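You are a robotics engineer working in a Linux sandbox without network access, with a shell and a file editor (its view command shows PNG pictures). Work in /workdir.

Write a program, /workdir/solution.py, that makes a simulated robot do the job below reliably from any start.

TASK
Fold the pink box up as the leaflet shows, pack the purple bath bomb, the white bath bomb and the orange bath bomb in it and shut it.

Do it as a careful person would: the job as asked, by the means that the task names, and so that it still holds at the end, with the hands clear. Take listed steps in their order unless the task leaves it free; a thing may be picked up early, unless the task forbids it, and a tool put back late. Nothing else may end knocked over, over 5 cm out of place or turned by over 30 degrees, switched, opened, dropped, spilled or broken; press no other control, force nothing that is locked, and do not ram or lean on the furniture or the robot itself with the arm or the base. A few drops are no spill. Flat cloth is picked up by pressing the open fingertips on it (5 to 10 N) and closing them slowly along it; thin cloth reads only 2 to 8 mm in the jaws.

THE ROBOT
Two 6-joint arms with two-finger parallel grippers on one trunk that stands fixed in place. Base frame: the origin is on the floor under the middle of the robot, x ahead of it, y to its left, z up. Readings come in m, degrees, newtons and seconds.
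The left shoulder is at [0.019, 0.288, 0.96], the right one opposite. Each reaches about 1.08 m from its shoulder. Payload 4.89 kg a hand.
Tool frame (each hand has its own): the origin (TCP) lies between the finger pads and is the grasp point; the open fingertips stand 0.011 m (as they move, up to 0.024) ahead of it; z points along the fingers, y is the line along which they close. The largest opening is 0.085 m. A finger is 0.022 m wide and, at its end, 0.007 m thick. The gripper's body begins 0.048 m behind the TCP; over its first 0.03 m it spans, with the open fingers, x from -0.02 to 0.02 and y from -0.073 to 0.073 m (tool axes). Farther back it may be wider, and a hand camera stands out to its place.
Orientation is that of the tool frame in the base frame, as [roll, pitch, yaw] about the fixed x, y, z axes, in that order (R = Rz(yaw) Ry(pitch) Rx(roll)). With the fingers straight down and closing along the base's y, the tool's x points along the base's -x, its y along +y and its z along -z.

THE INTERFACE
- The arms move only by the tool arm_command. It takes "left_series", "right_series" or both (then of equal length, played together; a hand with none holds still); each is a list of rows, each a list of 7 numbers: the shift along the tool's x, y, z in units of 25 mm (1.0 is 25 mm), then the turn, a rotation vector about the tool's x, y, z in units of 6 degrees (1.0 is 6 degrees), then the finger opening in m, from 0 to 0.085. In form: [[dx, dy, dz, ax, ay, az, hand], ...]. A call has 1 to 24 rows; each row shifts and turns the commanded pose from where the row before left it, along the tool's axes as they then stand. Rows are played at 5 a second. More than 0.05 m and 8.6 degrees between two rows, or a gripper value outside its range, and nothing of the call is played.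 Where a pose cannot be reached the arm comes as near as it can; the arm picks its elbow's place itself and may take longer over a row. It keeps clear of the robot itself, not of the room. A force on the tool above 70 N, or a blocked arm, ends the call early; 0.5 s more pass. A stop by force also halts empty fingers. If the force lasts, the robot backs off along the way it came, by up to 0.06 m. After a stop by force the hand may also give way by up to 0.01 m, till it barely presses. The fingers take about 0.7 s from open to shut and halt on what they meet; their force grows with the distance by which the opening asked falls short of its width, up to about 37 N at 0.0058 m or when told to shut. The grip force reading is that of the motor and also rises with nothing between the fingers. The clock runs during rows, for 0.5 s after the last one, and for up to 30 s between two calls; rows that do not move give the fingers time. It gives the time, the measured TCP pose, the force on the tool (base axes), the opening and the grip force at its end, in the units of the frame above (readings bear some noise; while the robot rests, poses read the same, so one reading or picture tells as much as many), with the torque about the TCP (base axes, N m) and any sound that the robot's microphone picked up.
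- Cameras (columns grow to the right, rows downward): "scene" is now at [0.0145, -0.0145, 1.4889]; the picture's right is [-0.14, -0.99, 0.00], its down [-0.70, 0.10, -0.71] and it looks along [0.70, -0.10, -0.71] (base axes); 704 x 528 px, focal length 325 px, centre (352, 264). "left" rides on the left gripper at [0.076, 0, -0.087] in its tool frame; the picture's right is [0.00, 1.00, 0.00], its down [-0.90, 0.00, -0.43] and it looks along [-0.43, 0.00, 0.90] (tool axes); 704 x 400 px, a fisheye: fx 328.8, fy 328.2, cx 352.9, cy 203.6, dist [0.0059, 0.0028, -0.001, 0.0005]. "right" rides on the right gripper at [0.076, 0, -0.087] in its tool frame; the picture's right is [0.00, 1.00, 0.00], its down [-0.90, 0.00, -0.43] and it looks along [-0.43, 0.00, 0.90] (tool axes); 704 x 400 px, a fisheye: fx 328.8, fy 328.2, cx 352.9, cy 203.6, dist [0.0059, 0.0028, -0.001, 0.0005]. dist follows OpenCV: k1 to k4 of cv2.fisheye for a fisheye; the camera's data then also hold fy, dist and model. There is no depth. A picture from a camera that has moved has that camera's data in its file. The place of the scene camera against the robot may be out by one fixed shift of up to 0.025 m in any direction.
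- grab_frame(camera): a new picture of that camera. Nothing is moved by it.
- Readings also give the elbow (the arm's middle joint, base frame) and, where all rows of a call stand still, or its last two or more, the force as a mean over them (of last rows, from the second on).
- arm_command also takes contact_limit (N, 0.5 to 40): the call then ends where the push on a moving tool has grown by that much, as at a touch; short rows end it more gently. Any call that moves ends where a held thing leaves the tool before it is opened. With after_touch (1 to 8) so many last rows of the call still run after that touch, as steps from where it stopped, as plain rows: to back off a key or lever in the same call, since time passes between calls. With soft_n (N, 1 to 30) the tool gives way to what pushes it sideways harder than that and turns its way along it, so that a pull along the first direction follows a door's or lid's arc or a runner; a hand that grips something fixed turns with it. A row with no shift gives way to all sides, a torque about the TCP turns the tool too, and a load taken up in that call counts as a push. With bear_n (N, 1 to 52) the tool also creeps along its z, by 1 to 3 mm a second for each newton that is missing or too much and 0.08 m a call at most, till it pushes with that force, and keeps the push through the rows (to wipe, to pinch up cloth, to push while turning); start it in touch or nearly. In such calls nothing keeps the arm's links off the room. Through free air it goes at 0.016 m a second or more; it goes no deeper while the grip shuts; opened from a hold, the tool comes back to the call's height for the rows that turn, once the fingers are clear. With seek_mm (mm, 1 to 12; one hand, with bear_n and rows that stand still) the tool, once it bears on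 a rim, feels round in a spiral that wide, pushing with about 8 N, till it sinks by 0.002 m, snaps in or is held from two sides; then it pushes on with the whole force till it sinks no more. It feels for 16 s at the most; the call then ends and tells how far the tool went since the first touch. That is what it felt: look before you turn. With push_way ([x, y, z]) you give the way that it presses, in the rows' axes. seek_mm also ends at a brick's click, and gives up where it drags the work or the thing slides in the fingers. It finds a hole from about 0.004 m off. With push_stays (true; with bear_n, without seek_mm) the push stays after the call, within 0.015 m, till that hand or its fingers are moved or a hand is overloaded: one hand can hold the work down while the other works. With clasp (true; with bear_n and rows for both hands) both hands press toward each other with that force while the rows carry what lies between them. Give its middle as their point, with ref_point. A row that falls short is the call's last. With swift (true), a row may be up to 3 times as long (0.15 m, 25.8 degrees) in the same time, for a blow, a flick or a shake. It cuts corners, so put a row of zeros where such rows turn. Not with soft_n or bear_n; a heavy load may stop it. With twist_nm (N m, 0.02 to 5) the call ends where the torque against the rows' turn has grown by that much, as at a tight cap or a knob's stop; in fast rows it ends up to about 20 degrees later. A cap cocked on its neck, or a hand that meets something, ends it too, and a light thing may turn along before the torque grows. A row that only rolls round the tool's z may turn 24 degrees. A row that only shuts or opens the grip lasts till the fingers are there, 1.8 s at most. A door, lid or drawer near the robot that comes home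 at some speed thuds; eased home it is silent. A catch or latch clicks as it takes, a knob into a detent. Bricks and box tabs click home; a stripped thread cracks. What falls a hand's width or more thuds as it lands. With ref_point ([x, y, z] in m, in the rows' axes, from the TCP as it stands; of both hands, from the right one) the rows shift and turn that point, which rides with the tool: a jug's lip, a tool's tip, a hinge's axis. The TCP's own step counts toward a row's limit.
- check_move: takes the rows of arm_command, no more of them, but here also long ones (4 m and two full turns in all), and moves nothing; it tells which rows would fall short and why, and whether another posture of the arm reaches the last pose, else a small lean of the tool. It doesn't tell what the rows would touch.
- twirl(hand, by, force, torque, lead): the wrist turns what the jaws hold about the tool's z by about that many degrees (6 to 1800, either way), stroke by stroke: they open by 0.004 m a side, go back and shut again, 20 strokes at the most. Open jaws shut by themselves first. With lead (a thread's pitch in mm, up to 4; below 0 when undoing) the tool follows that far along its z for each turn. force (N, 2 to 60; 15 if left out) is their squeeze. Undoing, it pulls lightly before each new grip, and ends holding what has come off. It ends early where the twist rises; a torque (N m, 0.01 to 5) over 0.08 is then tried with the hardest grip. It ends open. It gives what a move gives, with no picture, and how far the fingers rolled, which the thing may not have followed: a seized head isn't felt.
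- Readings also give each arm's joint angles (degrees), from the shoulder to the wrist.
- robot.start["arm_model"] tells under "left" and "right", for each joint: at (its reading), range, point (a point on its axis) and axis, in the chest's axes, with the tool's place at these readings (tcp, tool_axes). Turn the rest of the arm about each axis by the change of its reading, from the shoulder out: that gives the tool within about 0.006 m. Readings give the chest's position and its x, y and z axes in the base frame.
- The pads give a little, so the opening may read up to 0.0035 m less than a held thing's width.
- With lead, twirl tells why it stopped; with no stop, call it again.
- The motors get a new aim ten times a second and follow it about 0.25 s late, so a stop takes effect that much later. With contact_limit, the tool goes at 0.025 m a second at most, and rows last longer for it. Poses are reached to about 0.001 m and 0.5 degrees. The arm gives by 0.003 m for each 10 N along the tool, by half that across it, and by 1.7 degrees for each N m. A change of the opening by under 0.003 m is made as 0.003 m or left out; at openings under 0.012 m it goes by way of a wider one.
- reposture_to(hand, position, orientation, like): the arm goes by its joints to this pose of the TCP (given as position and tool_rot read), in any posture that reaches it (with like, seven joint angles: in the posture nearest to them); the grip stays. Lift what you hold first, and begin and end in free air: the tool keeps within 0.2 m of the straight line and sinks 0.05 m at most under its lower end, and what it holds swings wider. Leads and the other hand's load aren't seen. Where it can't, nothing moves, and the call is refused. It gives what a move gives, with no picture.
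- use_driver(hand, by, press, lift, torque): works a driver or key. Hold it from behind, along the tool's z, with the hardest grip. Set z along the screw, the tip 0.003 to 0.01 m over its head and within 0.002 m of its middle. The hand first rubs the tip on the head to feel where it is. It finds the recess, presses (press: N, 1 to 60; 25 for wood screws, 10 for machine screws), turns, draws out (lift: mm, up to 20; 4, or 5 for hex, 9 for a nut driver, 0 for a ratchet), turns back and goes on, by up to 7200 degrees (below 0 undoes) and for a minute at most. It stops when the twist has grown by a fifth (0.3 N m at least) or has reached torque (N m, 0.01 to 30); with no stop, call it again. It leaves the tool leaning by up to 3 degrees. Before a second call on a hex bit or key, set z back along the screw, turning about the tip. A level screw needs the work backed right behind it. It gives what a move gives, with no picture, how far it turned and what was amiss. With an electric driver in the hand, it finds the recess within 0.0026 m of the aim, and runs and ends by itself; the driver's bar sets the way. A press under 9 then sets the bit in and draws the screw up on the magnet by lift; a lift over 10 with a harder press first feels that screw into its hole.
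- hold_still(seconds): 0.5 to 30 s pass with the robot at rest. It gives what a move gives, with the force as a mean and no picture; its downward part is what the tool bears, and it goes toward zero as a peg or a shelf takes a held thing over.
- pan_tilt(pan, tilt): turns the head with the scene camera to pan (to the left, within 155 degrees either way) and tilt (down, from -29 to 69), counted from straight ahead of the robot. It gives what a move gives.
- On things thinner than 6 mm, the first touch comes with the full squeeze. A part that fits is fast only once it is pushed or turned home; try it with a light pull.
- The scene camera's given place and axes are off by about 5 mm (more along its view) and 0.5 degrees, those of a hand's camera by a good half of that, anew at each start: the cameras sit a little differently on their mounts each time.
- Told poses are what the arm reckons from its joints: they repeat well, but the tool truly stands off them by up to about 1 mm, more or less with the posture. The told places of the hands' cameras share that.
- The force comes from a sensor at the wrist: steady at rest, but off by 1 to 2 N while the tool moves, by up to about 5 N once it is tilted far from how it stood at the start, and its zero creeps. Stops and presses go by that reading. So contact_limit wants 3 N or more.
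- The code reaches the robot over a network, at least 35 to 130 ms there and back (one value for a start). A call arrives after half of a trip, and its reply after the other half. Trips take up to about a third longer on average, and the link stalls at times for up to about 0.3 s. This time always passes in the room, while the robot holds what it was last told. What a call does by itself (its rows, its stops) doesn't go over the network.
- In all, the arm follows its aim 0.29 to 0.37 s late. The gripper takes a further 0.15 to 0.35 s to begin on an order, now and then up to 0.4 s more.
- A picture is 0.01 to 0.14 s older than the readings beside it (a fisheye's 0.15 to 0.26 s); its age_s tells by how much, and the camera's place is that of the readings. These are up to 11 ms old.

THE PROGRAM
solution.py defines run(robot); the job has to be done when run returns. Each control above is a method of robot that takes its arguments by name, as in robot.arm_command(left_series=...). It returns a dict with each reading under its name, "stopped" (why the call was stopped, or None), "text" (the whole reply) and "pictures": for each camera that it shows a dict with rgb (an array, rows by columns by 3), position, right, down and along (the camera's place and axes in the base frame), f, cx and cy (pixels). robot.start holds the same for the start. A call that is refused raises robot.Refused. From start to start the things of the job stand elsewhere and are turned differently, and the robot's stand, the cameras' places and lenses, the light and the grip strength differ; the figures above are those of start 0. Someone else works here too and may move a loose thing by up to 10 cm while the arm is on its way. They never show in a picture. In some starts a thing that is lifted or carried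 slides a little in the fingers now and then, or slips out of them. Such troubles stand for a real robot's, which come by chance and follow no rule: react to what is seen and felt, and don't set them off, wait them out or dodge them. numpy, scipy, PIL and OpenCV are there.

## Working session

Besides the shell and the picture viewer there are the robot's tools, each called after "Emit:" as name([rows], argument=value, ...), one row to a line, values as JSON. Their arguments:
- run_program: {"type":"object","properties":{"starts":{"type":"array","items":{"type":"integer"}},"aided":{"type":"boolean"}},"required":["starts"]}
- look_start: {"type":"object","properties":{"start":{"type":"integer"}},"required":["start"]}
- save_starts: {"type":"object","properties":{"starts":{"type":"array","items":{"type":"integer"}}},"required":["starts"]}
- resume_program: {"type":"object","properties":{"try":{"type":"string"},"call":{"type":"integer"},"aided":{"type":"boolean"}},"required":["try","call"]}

Start 0 reads:
time_s: 0.0
left_position: [0.6099, 0.1095, 1.0239]
left_tool_rot: [-179.8, 0.0, 180.0]
left_contact_force: [0.0, 0.0, 0.0]
left_moment: [0.0, 0.0, 0.0]
left_finger_gap: 0.0851
left_gripper_force: 0.1
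left_joint angles: [17.1, 18.8, 0.0, 85.5, 104.3, 89.8, 17.1]
left_elbow: [0.1891, 0.3733, 1.3621]
right_position: [0.553, -0.409, 1.0525]
right_tool_rot: [-180.0, 0.0, -180.0]
right_contact_force: [0.0, 0.0, 0.0]
right_moment: [0.0, 0.0, 0.0]
right_finger_gap: 0.0851
right_gripper_force: 0.1
right_joint angles: [-14.5, -0.9, 0.0, 104.3, 103.4, 90.0, -14.5]
right_elbow: [0.0549, -0.4111, 1.3851]
chest position: [0.0001, -0.0, 0.96]
chest axes: [[1.0, 0.0, 0.0], [0.0, 1.0, 0.0], [0.0, 0.0, 1.0]]
head pan, tilt: [-8.2, 45.0]
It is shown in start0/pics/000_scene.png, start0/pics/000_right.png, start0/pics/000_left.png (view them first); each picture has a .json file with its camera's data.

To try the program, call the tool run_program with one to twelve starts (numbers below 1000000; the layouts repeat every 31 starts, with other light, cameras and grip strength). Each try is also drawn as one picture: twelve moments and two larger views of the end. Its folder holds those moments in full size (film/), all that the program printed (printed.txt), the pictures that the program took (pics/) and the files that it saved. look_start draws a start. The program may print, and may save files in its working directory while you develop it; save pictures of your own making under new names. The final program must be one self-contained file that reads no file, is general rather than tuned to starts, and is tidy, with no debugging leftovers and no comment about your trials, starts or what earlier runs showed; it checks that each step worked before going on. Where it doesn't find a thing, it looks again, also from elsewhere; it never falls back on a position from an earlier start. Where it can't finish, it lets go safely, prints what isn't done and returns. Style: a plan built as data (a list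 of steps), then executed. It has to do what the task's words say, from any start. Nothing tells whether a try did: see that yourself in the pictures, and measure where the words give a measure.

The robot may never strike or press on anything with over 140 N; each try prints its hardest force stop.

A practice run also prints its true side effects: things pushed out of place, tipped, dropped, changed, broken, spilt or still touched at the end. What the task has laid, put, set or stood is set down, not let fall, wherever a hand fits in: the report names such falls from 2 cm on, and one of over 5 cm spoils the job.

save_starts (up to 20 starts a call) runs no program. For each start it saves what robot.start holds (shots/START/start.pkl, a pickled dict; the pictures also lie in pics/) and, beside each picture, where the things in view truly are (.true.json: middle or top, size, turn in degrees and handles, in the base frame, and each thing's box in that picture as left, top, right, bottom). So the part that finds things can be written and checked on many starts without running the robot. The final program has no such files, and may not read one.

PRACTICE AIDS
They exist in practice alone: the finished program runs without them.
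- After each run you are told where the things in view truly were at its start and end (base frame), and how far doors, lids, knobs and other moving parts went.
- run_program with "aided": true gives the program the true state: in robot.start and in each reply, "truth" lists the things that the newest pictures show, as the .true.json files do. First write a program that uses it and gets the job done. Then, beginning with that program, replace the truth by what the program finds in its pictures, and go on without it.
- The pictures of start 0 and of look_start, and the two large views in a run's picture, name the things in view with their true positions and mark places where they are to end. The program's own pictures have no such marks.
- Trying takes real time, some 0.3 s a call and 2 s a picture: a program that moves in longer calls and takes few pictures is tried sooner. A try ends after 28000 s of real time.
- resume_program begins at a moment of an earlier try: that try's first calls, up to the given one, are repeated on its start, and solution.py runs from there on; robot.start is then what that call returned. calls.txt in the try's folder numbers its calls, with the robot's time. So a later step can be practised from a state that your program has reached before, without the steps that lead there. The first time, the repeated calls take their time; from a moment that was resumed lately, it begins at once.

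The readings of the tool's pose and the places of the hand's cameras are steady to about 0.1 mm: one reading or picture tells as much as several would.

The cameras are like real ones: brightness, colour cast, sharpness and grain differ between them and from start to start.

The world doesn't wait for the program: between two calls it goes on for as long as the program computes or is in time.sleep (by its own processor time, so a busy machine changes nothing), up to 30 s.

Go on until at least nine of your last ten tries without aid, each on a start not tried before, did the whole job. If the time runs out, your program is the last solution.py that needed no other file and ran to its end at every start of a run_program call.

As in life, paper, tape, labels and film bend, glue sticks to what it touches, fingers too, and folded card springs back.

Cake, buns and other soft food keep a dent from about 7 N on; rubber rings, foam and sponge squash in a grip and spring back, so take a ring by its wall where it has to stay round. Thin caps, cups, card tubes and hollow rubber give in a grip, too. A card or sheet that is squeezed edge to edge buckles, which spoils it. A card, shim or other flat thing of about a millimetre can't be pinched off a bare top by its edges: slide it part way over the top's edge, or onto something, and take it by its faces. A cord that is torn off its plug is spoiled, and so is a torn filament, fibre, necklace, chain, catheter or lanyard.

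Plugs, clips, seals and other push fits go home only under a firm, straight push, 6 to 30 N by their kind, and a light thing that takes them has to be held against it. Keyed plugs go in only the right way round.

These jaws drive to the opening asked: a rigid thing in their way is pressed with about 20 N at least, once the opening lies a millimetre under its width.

```bash
cd /workdir; ls -laR . | head -50; cat start0/pics/*.json; nproc; free -g; python3 -V
```

```text
.:
total 16
drwxr-xr-x  4 agent agent 4096 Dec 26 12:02 .
drwxr-xr-x 22 root  root  4096 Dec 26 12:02 ..
drwxr-xr-x  2 agent agent 4096 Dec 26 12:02 pics
drwxr-xr-x  3 agent agent 4096 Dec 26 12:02 start0

./pics:
total 8
drwxr-xr-x 2 agent agent 4096 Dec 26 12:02 .
drwxr-xr-x 4 agent agent 4096 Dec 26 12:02 ..

./start0:
total 12
drwxr-xr-x 3 agent agent 4096 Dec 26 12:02 .
drwxr-xr-x 4 agent agent 4096 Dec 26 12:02 ..
drwxr-xr-x 2 agent agent 4096 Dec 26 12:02 pics

./start0/pics:
total 1312
drwxr-xr-x 2 agent agent   4096 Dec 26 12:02 .
drwxr-xr-x 3 agent agent   4096 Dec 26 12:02 ..
-rw-r--r-- 1 agent agent    271 Jan  1  1970 000_left.json
-rw-r--r-- 1 agent agent 403872 Jan  1  1970 000_left.png
-rw-r--r-- 1 agent agent    273 Jan  1  1970 000_right.json
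-rw-r--r-- 1 agent agent 374118 Jan  1  1970 000_right.png
-rw-r--r-- 1 agent agent    199 Jan  1  1970 000_scene.json
-rw-r--r-- 1 agent agent 537011 Jan  1  1970 000_scene.png
{"position": [0.5335, 0.1095, 1.1111], "right": [0.0002, 1.0, -0.0036], "down": [0.9025, 0.0015, 0.4307], "along": [0.4307, -0.0033, -0.9025], "f": 328.8, "cx": 352.9, "cy": 203.6, "fy": 328.2, "dist": [0.0059, 0.0028, -0.001, 0.0005], "model": "fisheye", "age_s": 0.187}{"position": [0.4766, -0.4088, 1.1391], "right": [-0.0005, 1.0, -0.0008], "down": [0.9025, 0.0008, 0.4307], "along": [0.4307, -0.0005, -0.9025], "f": 328.8, "cx": 352.9, "cy": 203.6, "fy": 328.2, "dist": [0.0059, 0.0028, -0.001, 0.0005], "model": "fisheye", "age_s": 0.233}{"position": [0.0145, -0.0145, 1.4889], "right": [-0.142, -0.9899, 0.0], "down": [-0.6994, 0.1004, -0.7076], "along": [0.7004, -0.1005, -0.7066], "f": 325.3, "cx": 352.0, "cy": 264.0, "age_s": 0.027}2
               total        used        free      shared  buff/cache   available
Mem:               3           0           3           0           0           3
Swap:              0           0           0
Python 3.13.15
```

View /workdir/start0/pics/000_scene.png

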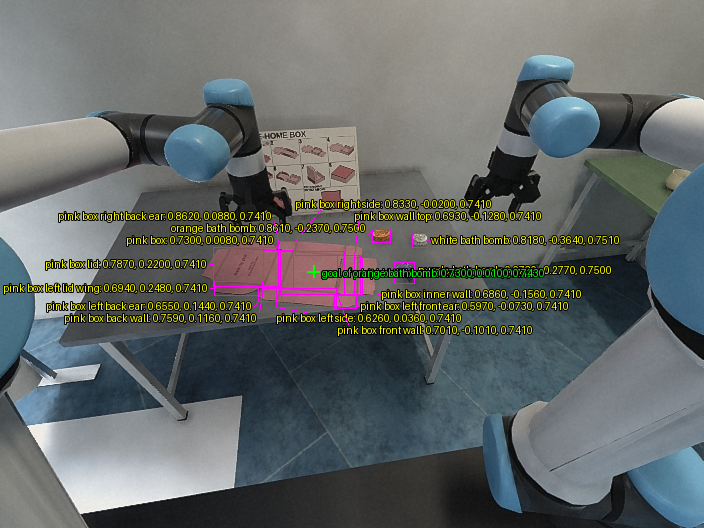

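View /workdir/start0/pics/000_left.png

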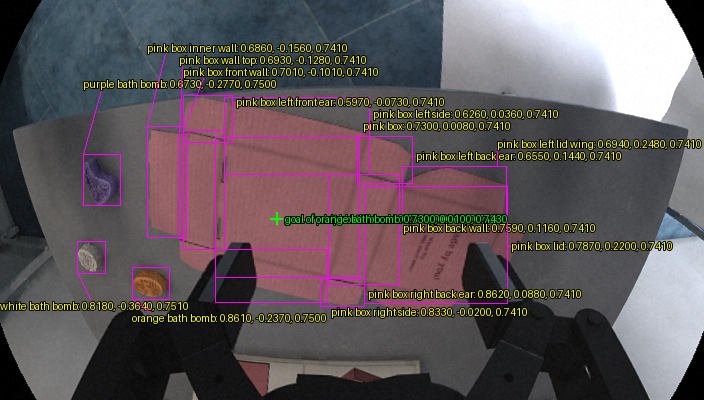

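View /workdir/start0/pics/000_right.png

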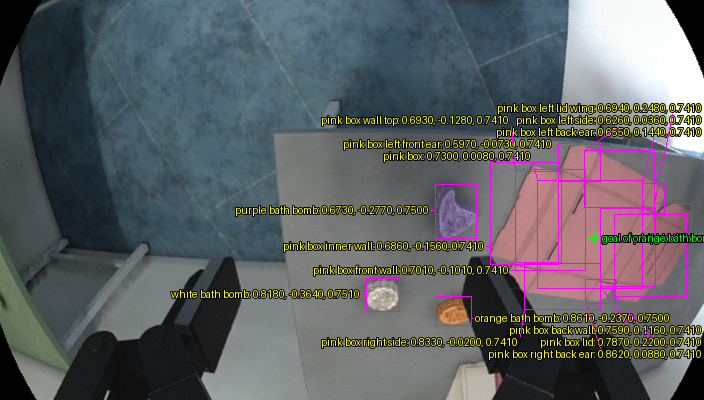

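Emit:
save_starts(starts=[0,1,2,3,4,5,6,7,8,9,10,11,12,13,14,15,16,17,18,19])

```text
shots/0: start.pkl, pics/000_scene.true.json, pics/000_right.true.json, pics/000_left.true.json
shots/1: start.pkl, pics/000_scene.true.json, pics/000_right.true.json, pics/000_left.true.json
shots/2: start.pkl, pics/000_scene.true.json, pics/000_right.true.json, pics/000_left.true.json
shots/3: start.pkl, pics/000_scene.true.json, pics/000_right.true.json, pics/000_left.true.json
shots/4: start.pkl, pics/000_scene.true.json, pics/000_right.true.json, pics/000_left.true.json
shots/5: start.pkl, pics/000_scene.true.json, pics/000_right.true.json, pics/000_left.true.json
shots/6: start.pkl, pics/000_scene.true.json, pics/000_right.true.json, pics/000_left.true.json
shots/7: start.pkl, pics/000_scene.true.json, pics/000_right.true.json, pics/000_left.true.json
shots/8: start.pkl, pics/000_scene.true.json, pics/000_right.true.json, pics/000_left.true.json
shots/9: start.pkl, pics/000_scene.true.json, pics/000_right.true.json, pics/000_left.true.json
shots/10: start.pkl, pics/000_scene.true.json, pics/000_right.true.json, pics/000_left.true.json
shots/11: start.pkl, pics/000_scene.true.json, pics/000_right.true.json, pics/000_left.true.json
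shots/12: start.pkl, pics/000_scene.true.json, pics/000_right.true.json, pics/000_left.true.json
shots/13: start.pkl, pics/000_scene.true.json, pics/000_right.true.json, pics/000_left.true.json
shots/14: start.pkl, pics/000_scene.true.json, pics/000_right.true.json, pics/000_left.true.json
shots/15: start.pkl, pics/000_scene.true.json, pics/000_right.true.json, pics/000_left.true.json
shots/16: start.pkl, pics/000_scene.true.json, pics/000_right.true.json, pics/000_left.true.json
shots/17: start.pkl, pics/000_scene.true.json, pics/000_right.true.json, pics/000_left.true.json
shots/18: start.pkl, pics/000_scene.true.json, pics/000_right.true.json, pics/000_left.true.json
shots/19: start.pkl, pics/000_scene.true.json, pics/000_right.true.json, pics/000_left.true.json
```

Emit:
save_starts(starts=[20,21,22,23,24,25,26,27,28,29,30])

```text
shots/20: start.pkl, pics/000_scene.true.json, pics/000_right.true.json, pics/000_left.true.json
shots/21: start.pkl, pics/000_scene.true.json, pics/000_right.true.json, pics/000_left.true.json
shots/22: start.pkl, pics/000_scene.true.json, pics/000_right.true.json, pics/000_left.true.json
shots/23: start.pkl, pics/000_scene.true.json, pics/000_right.true.json, pics/000_left.true.json
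shots/24: start.pkl, pics/000_scene.true.json, pics/000_right.true.json, pics/000_left.true.json
shots/25: start.pkl, pics/000_scene.true.json, pics/000_right.true.json, pics/000_left.true.json
shots/26: start.pkl, pics/000_scene.true.json, pics/000_right.true.json, pics/000_left.true.json
shots/27: start.pkl, pics/000_scene.true.json, pics/000_right.true.json, pics/000_left.true.json
shots/28: start.pkl, pics/000_scene.true.json, pics/000_right.true.json, pics/000_left.true.json
shots/29: start.pkl, pics/000_scene.true.json, pics/000_right.true.json, pics/000_left.true.json
shots/30: start.pkl, pics/000_scene.true.json, pics/000_right.true.json, pics/000_left.true.json
```

```bash
cd /workdir; ls shots/0 shots/0/pics; cat shots/0/pics/000_scene.true.json; python3 -c "
import pickle
d=pickle.load(open('shots/0/start.pkl','rb'))
for k,v in d.items():
    if k=='pictures':
        for c,p in v.items(): print(c,{a:(b if a!='rgb' else b.shape) for a,b in p.items()})
    else: print(k,repr(v))
"; pip list 2>/dev/null
```

```text
shots/0:
pics
start.pkl

shots/0/pics:
000_left.json
000_left.png
000_left.true.json
000_right.json
000_right.png
000_right.true.json
000_scene.json
000_scene.png
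000_scene.true.json
{"time_s": 0.0, "things": [{"name": "pink box", "centre": [0.73, 0.008, 0.741], "size": [0.163, 0.173, 0.003], "yaw": -15.0, "tilt": 0, "foot_top_z": [0.74, 0.743], "box": [280, 251, 344, 294]}, {"name": "purple bath bomb", "centre": [0.673, -0.277, 0.75], "size": [0.054, 0.066, 0.021], "yaw": 125.0, "tilt": 0, "foot_top_z": [0.74, 0.761], "box": [394, 262, 414, 283]}, {"name": "pink box inside", "top": [0.73, 0.01, 0.743], "size": [0.136, 0.136], "yaw": -15.0}, {"name": "white bath bomb", "centre": [0.818, -0.364, 0.751], "size": [0.049, 0.049, 0.022], "yaw": 29.0, "tilt": 0, "foot_top_z": [0.74, 0.762], "box": [412, 233, 427, 247]}, {"name": "orange bath bomb", "centre": [0.861, -0.237, 0.75], "size": [0.063, 0.043, 0.021], "yaw": 94.0, "tilt": 0, "foot_top_z": [0.74, 0.761], "box": [372, 229, 390, 242]}, {"name": "pink box left back ear", "centre": [0.655, 0.144, 0.741], "handles": [[0.671, 0.162, 0.741]], "moves": "turns", "axis": [0.97, -0.26, 0.0], "pivot": [0.647, 0.116, 0.741], "now": 0.0, "shut_open": [90.0, 0.0], "box": [258, 287, 281, 301]}, {"name": "pink box left side", "centre": [0.626, 0.036, 0.741], "moves": "turns", "axis": [0.26, 0.97, 0.0], "pivot": [0.651, 0.029, 0.741], "now": -0.0, "shut_open": [90.0, 0.0], "box": [276, 288, 336, 307]}, {"name": "pink box back wall", "centre": [0.759, 0.116, 0.741], "moves": "turns", "axis": [0.97, -0.26, 0.0], "pivot": [0.752, 0.092, 0.741], "now": -0.0, "shut_open": [90.0, 0.0], "box": [263, 250, 293, 288]}, {"name": "pink box left lid wing", "centre": [0.694, 0.248, 0.741], "handles": [[0.682, 0.263, 0.741]], "moves": "turns", "axis": [0.26, 0.97, 0.0], "pivot": [0.712, 0.24, 0.741], "now": 0.0, "shut_open": [90.0, 0.0], "box": [214, 281, 262, 295]}, {"name": "pink box left front ear", "centre":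 [0.597, -0.073, 0.741], "handles": [[0.601, -0.098, 0.741]], "moves": "turns", "axis": [-0.97, 0.26, 0.0], "pivot": [0.604, -0.045, 0.741], "now": -0.0, "shut_open": [90.0, 0.0], "box": [334, 294, 356, 308]}, {"name": "pink box lid", "centre": [0.787, 0.22, 0.741], "moves": "turns", "axis": [0.97, -0.26, 0.0], "pivot": [0.766, 0.141, 0.741], "now": 0.0, "shut_open": [90.0, 0.0], "box": [213, 247, 278, 286]}, {"name": "pink box front wall", "centre": [0.701, -0.101, 0.741], "moves": "turns", "axis": [-0.97, 0.26, 0.0], "pivot": [0.707, -0.076, 0.741], "now": -0.0, "shut_open": [90.0, 0.0], "box": [337, 255, 360, 295]}, {"name": "pink box wall top", "centre": [0.693, -0.128, 0.741], "moves": "turns", "axis": [-0.97, 0.26, 0.0], "pivot": [0.694, -0.125, 0.741], "now": -0.0, "shut_open": [90.0, 0.0], "box": [354, 257, 362, 294]}, {"name": "pink box right back ear", "centre": [0.862, 0.088, 0.741], "handles": [[0.864, 0.11, 0.741]], "moves": "turns", "axis": [0.97, -0.26, 0.0], "pivot": [0.855, 0.06, 0.741], "now": 0.0, "shut_open": [90.0, 0.0], "box": [278, 241, 297, 251]}, {"name": "pink box right side", "centre": [0.833, -0.02, 0.741], "moves": "turns", "axis": [-0.26, -0.97, 0.0], "pivot": [0.809, -0.013, 0.741], "now": -0.0, "shut_open": [90.0, 0.0], "box": [295, 241, 345, 255]}, {"name": "pink box inner wall", "centre": [0.686, -0.156, 0.741], "handles": [[0.681, -0.172, 0.741]], "moves": "turns", "axis": [-0.97, 0.26, 0.0], "pivot": [0.692, -0.132, 0.741], "now": -0.0, "shut_open": [90.0, 0.0], "box": [357, 257, 377, 295]}]}stopped None
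text 'time_s: 0.0\nleft_position: [0.6099, 0.1095, 1.0239]\nleft_tool_rot: [-179.8, 0.0, 180.0]\nleft_contact_force: [0.0, 0.0, 0.0]\nleft_moment: [0.0, 0.0, 0.0]\nleft_finger_gap: 0.0851\nleft_gripper_force: 0.1\nleft_joint angles: [17.1, 18.8, 0.0, 85.5, 104.3, 89.8, 17.1]\nleft_elbow: [0.1891, 0.3733, 1.3621]\nright_position: [0.553, -0.409, 1.0525]\nright_tool_rot: [-180.0, 0.0, -180.0]\nright_contact_force: [0.0, 0.0, 0.0]\nright_moment: [0.0, 0.0, 0.0]\nright_finger_gap: 0.0851\nright_gripper_force: 0.1\nright_joint angles: [-14.5, -0.9, 0.0, 104.3, 103.4, 90.0, -14.5]\nright_elbow: [0.0549, -0.4111, 1.3851]\nchest position: [0.0001, -0.0, 0.96]\nchest axes: [[1.0, 0.0, 0.0], [0.0, 1.0, 0.0], [0.0, 0.0, 1.0]]\nhead pan, tilt: [-8.2, 45.0]'
time_s 0.0
left_position [0.6099, 0.1095, 1.0239]
left_tool_rot [-179.8, 0.0, 180.0]
left_contact_force [0.0, 0.0, 0.0]
left_moment [0.0, 0.0, 0.0]
left_finger_gap 0.0851
left_gripper_force 0.1
left_joint angles [17.1, 18.8, 0.0, 85.5, 104.3, 89.8, 17.1]
left_elbow [0.1891, 0.3733, 1.3621]
right_position [0.553, -0.409, 1.0525]
right_tool_rot [-180.0, 0.0, -180.0]
right_contact_force [0.0, 0.0, 0.0]
right_moment [0.0, 0.0, 0.0]
right_finger_gap 0.0851
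right_gripper_force 0.1
right_joint angles [-14.5, -0.9, 0.0, 104.3, 103.4, 90.0, -14.5]
right_elbow [0.0549, -0.4111, 1.3851]
chest position [0.0001, -0.0, 0.96]
chest axes [[1.0, 0.0, 0.0], [0.0, 1.0, 0.0], [0.0, 0.0, 1.0]]
head pan, tilt [-8.2, 45.0]
scene {'position': array([ 0.0145, -0.0145,  1.4889]), 'right': array([-0.142 , -0.9899,  0.    ]), 'down': array([-0.6994,  0.1004, -0.7076]), 'along': array([ 0.7004, -0.1005, -0.7066]), 'f': 325.3, 'cx': 352.0, 'cy': 264.0, 'age_s': 0.027, 'rgb': (528, 704, 3)}
right {'position': array([ 0.4766, -0.4088,  1.1391]), 'right': array([-5.e-04,  1.e+00, -8.e-04]), 'down': array([9.025e-01, 8.000e-04, 4.307e-01]), 'along': array([ 4.307e-01, -5.000e-04, -9.025e-01]), 'f': 328.8, 'cx': 352.9, 'cy': 203.6, 'fy': 328.2, 'dist': array([ 0.0059,  0.0028, -0.001 ,  0.0005]), 'model': 'fisheye', 'age_s': 0.233, 'rgb': (400, 704, 3)}
left {'position': array([0.5335, 0.1095, 1.1111]), 'right': array([ 2.0e-04,  1.0e+00, -3.6e-03]), 'down': array([0.9025, 0.0015, 0.4307]), 'along': array([ 0.4307, -0.0033, -0.9025]), 'f': 328.8, 'cx': 352.9, 'cy': 203.6, 'fy': 328.2, 'dist': array([ 0.0059,  0.0028, -0.001 ,  0.0005]), 'model': 'fisheye', 'age_s': 0.187, 'rgb': (400, 704, 3)}
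arm_model {'left': {'at': [17.14, 18.79, 0.0, 85.46, 104.31, 89.83, 17.13], 'range': [[-170.0, 170.0], [-95.0, 112.0], [0.0, 0.0], [2.0, 164.0], [-66.0, 273.0], [-170.0, 170.0], [-175.0, 175.0]], 'point': [[0.06, 0.42, 0.0], [0.0193, 0.2881, 0.0], [0.0193, 0.2881, 0.0], [0.1888, 0.373, 0.4023], [0.5518, 0.261, 0.3058], [0.5144, 0.1397, 0.3058], [0.61, 0.1099, 0.2059]], 'axis': [[0.0, 0.0, -1.0], [0.2946, 0.9556, 0.0], [0.0, 0.0, 0.0], [0.2946, 0.9556, 0.0], [-0.2946, -0.9556, 0.0], [0.9556, -0.2946, 0.0009], [0.0, 0.0031, 1.0]], 'slides': [False, False, False, False, False, False, False], 'tcp': [0.61, 0.1095, 0.0639], 'tool_axes': [[-1.0, 0.0001, 0.0], [0.0001, 1.0, -0.0031], [0.0, -0.0031, -1.0]]}, 'right': {'at': [-14.48, -0.93, 0.0, 104.29, 103.36, 90.01, -14.5], 'range': [[-170.0, 170.0], [-95.0, 112.0], [0.0, 0.0], [2.0, 164.0], [-66.0, 273.0], [-170.0, 170.0], [-175.0, 175.0]], 'point': [[0.06, -0.42, 0.0], [0.0945, -0.2864, 0.0], [0.0945, -0.2864, 0.0], [0.0551, -0.4115, 0.4249], [0.4243, -0.5069, 0.3344], [0.4561, -0.3839, 0.3344], [0.5529, -0.4089, 0.2344]], 'axis': [[0.0, 0.0, 1.0], [0.2501, 0.9682, 0.0], [0.0, 0.0, 0.0], [0.2501, 0.9682, 0.0], [-0.2501, -0.9682, 0.0], [-0.9682, 0.2501, 0.0], [0.0, -0.0001, -1.0]], 'slides': [False, False, False, False, False, False, False], 'tcp': [0.5529, -0.4089, 0.0924], 'tool_axes': [[-1.0, -0.0004, 0.0], [-0.0004, 1.0, -0.0001], [0.0, -0.0001, -1.0]]}}
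```

```bash
cd /workdir; python3 - <<'E'
import json,pickle,numpy as np
for s in range(31):
    T={}
    for c in ['scene','left','right']:
        for t in json.load(open(f'shots/{s}/pics/000_{c}.true.json'))['things']:
            T[t['name']]=t
    d=pickle.load(open(f'shots/{s}/start.pkl','rb'))
    b=T['pink box']
    print(s,b['centre'],b['size'],b['yaw'],T.get('pink box inside',{}).get('size'),'lid',T['pink box lid']['centre'],d['chest position'],d['head pan, tilt'])
    for k,t in T.items():
        if 'pink' not in k: print('     ',k,t['centre'],t.get('size'),t.get('yaw'))
E
python3 -c "
import cv2,scipy,numpy,PIL;print(cv2.__version__,scipy.__version__,numpy.__version__,PIL.__version__)
import matplotlib"
```

```text
0 [0.73, 0.008, 0.741] [0.163, 0.173, 0.003] -15.0 [0.136, 0.136] lid [0.787, 0.22, 0.741] [0.0001, -0.0, 0.96] [-8.2, 45.0]
      purple bath bomb [0.673, -0.277, 0.75] [0.054, 0.066, 0.021] 125.0
      white bath bomb [0.818, -0.364, 0.751] [0.049, 0.049, 0.022] 29.0
      orange bath bomb [0.861, -0.237, 0.75] [0.063, 0.043, 0.021] 94.0
1 [0.752, -0.011, 0.741] [0.163, 0.173, 0.003] 1.0 [0.136, 0.136] lid [0.749, 0.208, 0.741] [0.0002, -0.0, 0.9603] [-5.9, 46.8]
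      purple bath bomb [0.678, -0.289, 0.75] [0.054, 0.066, 0.021] 148.0
      white bath bomb [0.838, -0.285, 0.751] [0.049, 0.049, 0.022] -41.0
      orange bath bomb [0.955, -0.172, 0.75] [0.063, 0.043, 0.021] 141.0
2 [0.859, 0.227, 0.741] [0.163, 0.173, 0.003] -2.0 [0.136, 0.136] lid [0.866, 0.446, 0.741] [-0.0001, 0.0001, 0.9599] [17.9, 37.2]
      purple bath bomb [0.772, -0.13, 0.75] [0.054, 0.066, 0.021] 161.0
      white bath bomb [0.904, -0.148, 0.751] [0.049, 0.049, 0.022] -137.0
      orange bath bomb [0.966, -0.069, 0.75] [0.063, 0.043, 0.021] 169.0
3 [0.759, 0.107, 0.741] [0.163, 0.173, 0.003] 25.0 [0.136, 0.136] lid [0.667, 0.306, 0.741] [0.0, 0.0001, 0.9599] [4.2, 47.4]
      purple bath bomb [0.726, -0.166, 0.75] [0.054, 0.066, 0.021] 56.0
      white bath bomb [0.632, -0.119, 0.751] [0.049, 0.049, 0.022] 132.0
      orange bath bomb [0.874, -0.141, 0.75] [0.063, 0.043, 0.021] 18.0
4 [0.736, 0.061, 0.741] [0.163, 0.173, 0.003] -8.0 [0.136, 0.136] lid [0.766, 0.278, 0.741] [-0.0001, 0.0001, 0.9601] [-8.6, 40.3]
      purple bath bomb [0.901, -0.149, 0.75] [0.054, 0.066, 0.021] -99.0
      white bath bomb [0.783, -0.317, 0.751] [0.049, 0.049, 0.022] -136.0
      orange bath bomb [0.822, -0.231, 0.75] [0.063, 0.043, 0.021] 84.0
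5 [0.76, 0.071, 0.741] [0.163, 0.173, 0.003] 31.0 [0.136, 0.136] lid [0.646, 0.258, 0.741] [-0.0001, -0.0, 0.9601] [1.0, 38.3]
      purple bath bomb [0.703, -0.198, 0.75] [0.054, 0.066, 0.021] -72.0
      white bath bomb [0.825, -0.185, 0.751] [0.049, 0.049, 0.022] 148.0
      orange bath bomb [1.004, -0.127, 0.75] [0.063, 0.043, 0.021] -159.0
6 [0.785, 0.145, 0.741] [0.163, 0.173, 0.003] 30.0 [0.136, 0.136] lid [0.674, 0.334, 0.741] [0.0001, 0.0001, 0.9599] [-14.9, 35.9]
      purple bath bomb [0.801, -0.174, 0.75] [0.054, 0.066, 0.021] -145.0
      white bath bomb [0.7, -0.059, 0.751] [0.049, 0.049, 0.022] -152.0
      orange bath bomb [0.923, -0.106, 0.75] [0.063, 0.043, 0.021] 166.0
7 [0.77, 0.081, 0.741] [0.163, 0.173, 0.003] 17.0 [0.136, 0.136] lid [0.707, 0.291, 0.741] [-0.0001, -0.0001, 0.9601] [-2.6, 43.6]
      purple bath bomb [0.727, -0.254, 0.75] [0.054, 0.066, 0.021] 58.0
      white bath bomb [0.859, -0.249, 0.751] [0.049, 0.049, 0.022] -96.0
      orange bath bomb [0.924, -0.17, 0.75] [0.063, 0.043, 0.021] -6.0
8 [0.728, 0.19, 0.741] [0.163, 0.173, 0.003] -44.0 [0.136, 0.136] lid [0.881, 0.347, 0.741] [-0.0, 0.0, 0.96] [3.8, 49.4]
      purple bath bomb [0.543, 0.004, 0.75] [0.054, 0.066, 0.021] -113.0
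      white bath bomb [0.524, -0.122, 0.751] [0.049, 0.049, 0.022] 129.0
      orange bath bomb [0.658, -0.095, 0.75] [0.063, 0.043, 0.021] 0.0
9 [0.763, 0.135, 0.741] [0.163, 0.173, 0.003] -2.0 [0.136, 0.136] lid [0.771, 0.354, 0.741] [0.0001, 0.0, 0.96] [2.7, 43.2]
      purple bath bomb [0.791, -0.183, 0.75] [0.054, 0.066, 0.021] -126.0
      white bath bomb [0.922, -0.153, 0.751] [0.049, 0.049, 0.022] 119.0
      orange bath bomb [0.956, 0.01, 0.75] [0.063, 0.043, 0.021] 85.0
10 [0.724, 0.169, 0.741] [0.163, 0.173, 0.003] 12.0 [0.136, 0.136] lid [0.679, 0.383, 0.741] [-0.0, -0.0001, 0.96] [7.5, 31.2]
      purple bath bomb [0.798, -0.346, 0.75] [0.054, 0.066, 0.021] -81.0
      white bath bomb [0.812, -0.122, 0.751] [0.049, 0.049, 0.022] -112.0
      orange bath bomb [1.031, -0.076, 0.75] [0.063, 0.043, 0.021] 29.0
11 [0.748, 0.088, 0.741] [0.163, 0.173, 0.003] -6.0 [0.136, 0.136] lid [0.772, 0.306, 0.741] [-0.0001, -0.0001, 0.9599] [-11.6, 41.2]
      purple bath bomb [0.782, -0.209, 0.75] [0.054, 0.066, 0.021] -96.0
      white bath bomb [0.961, -0.151, 0.751] [0.049, 0.049, 0.022] 79.0
      orange bath bomb [0.663, -0.204, 0.75] [0.063, 0.043, 0.021] -48.0
12 [0.818, 0.075, 0.741] [0.163, 0.173, 0.003] 4.0 [0.136, 0.136] lid [0.804, 0.294, 0.741] [-0.0001, 0.0001, 0.96] [0.1, 44.6]
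      purple bath bomb [0.703, -0.199, 0.75] [0.054, 0.066, 0.021] 158.0
      white bath bomb [0.9, -0.244, 0.751] [0.049, 0.049, 0.022] -12.0
      orange bath bomb [0.946, -0.17, 0.75] [0.063, 0.043, 0.021] -176.0
4.12.0 1.16.1 2.3.5 12.3.0Traceback (most recent call last):
  File "<stdin>", line 9, in <module>
KeyError: 'pink box lid'
Traceback (most recent call last):
  File "<string>", line 3, in <module>
    import matplotlib
ModuleNotFoundError: No module named 'matplotlib'
```

```bash
cd /workdir; mkdir -p v; python3 - <<'E'
import pickle,numpy as np
from PIL import Image
ims=[]
for s in range(31):
    d=pickle.load(open(f'shots/{s}/start.pkl','rb'))
    ims.append(d['pictures']['scene']['rgb'][90:400,130:580])
ims.append(ims[0]*0)
for k in range(2):
    Image.fromarray(np.vstack([np.hstack(ims[k*16+i*4:k*16+i*4+4]) for i in range(4)])).save(f'v/all{k}.png')
E
```

```text
(no output)
```

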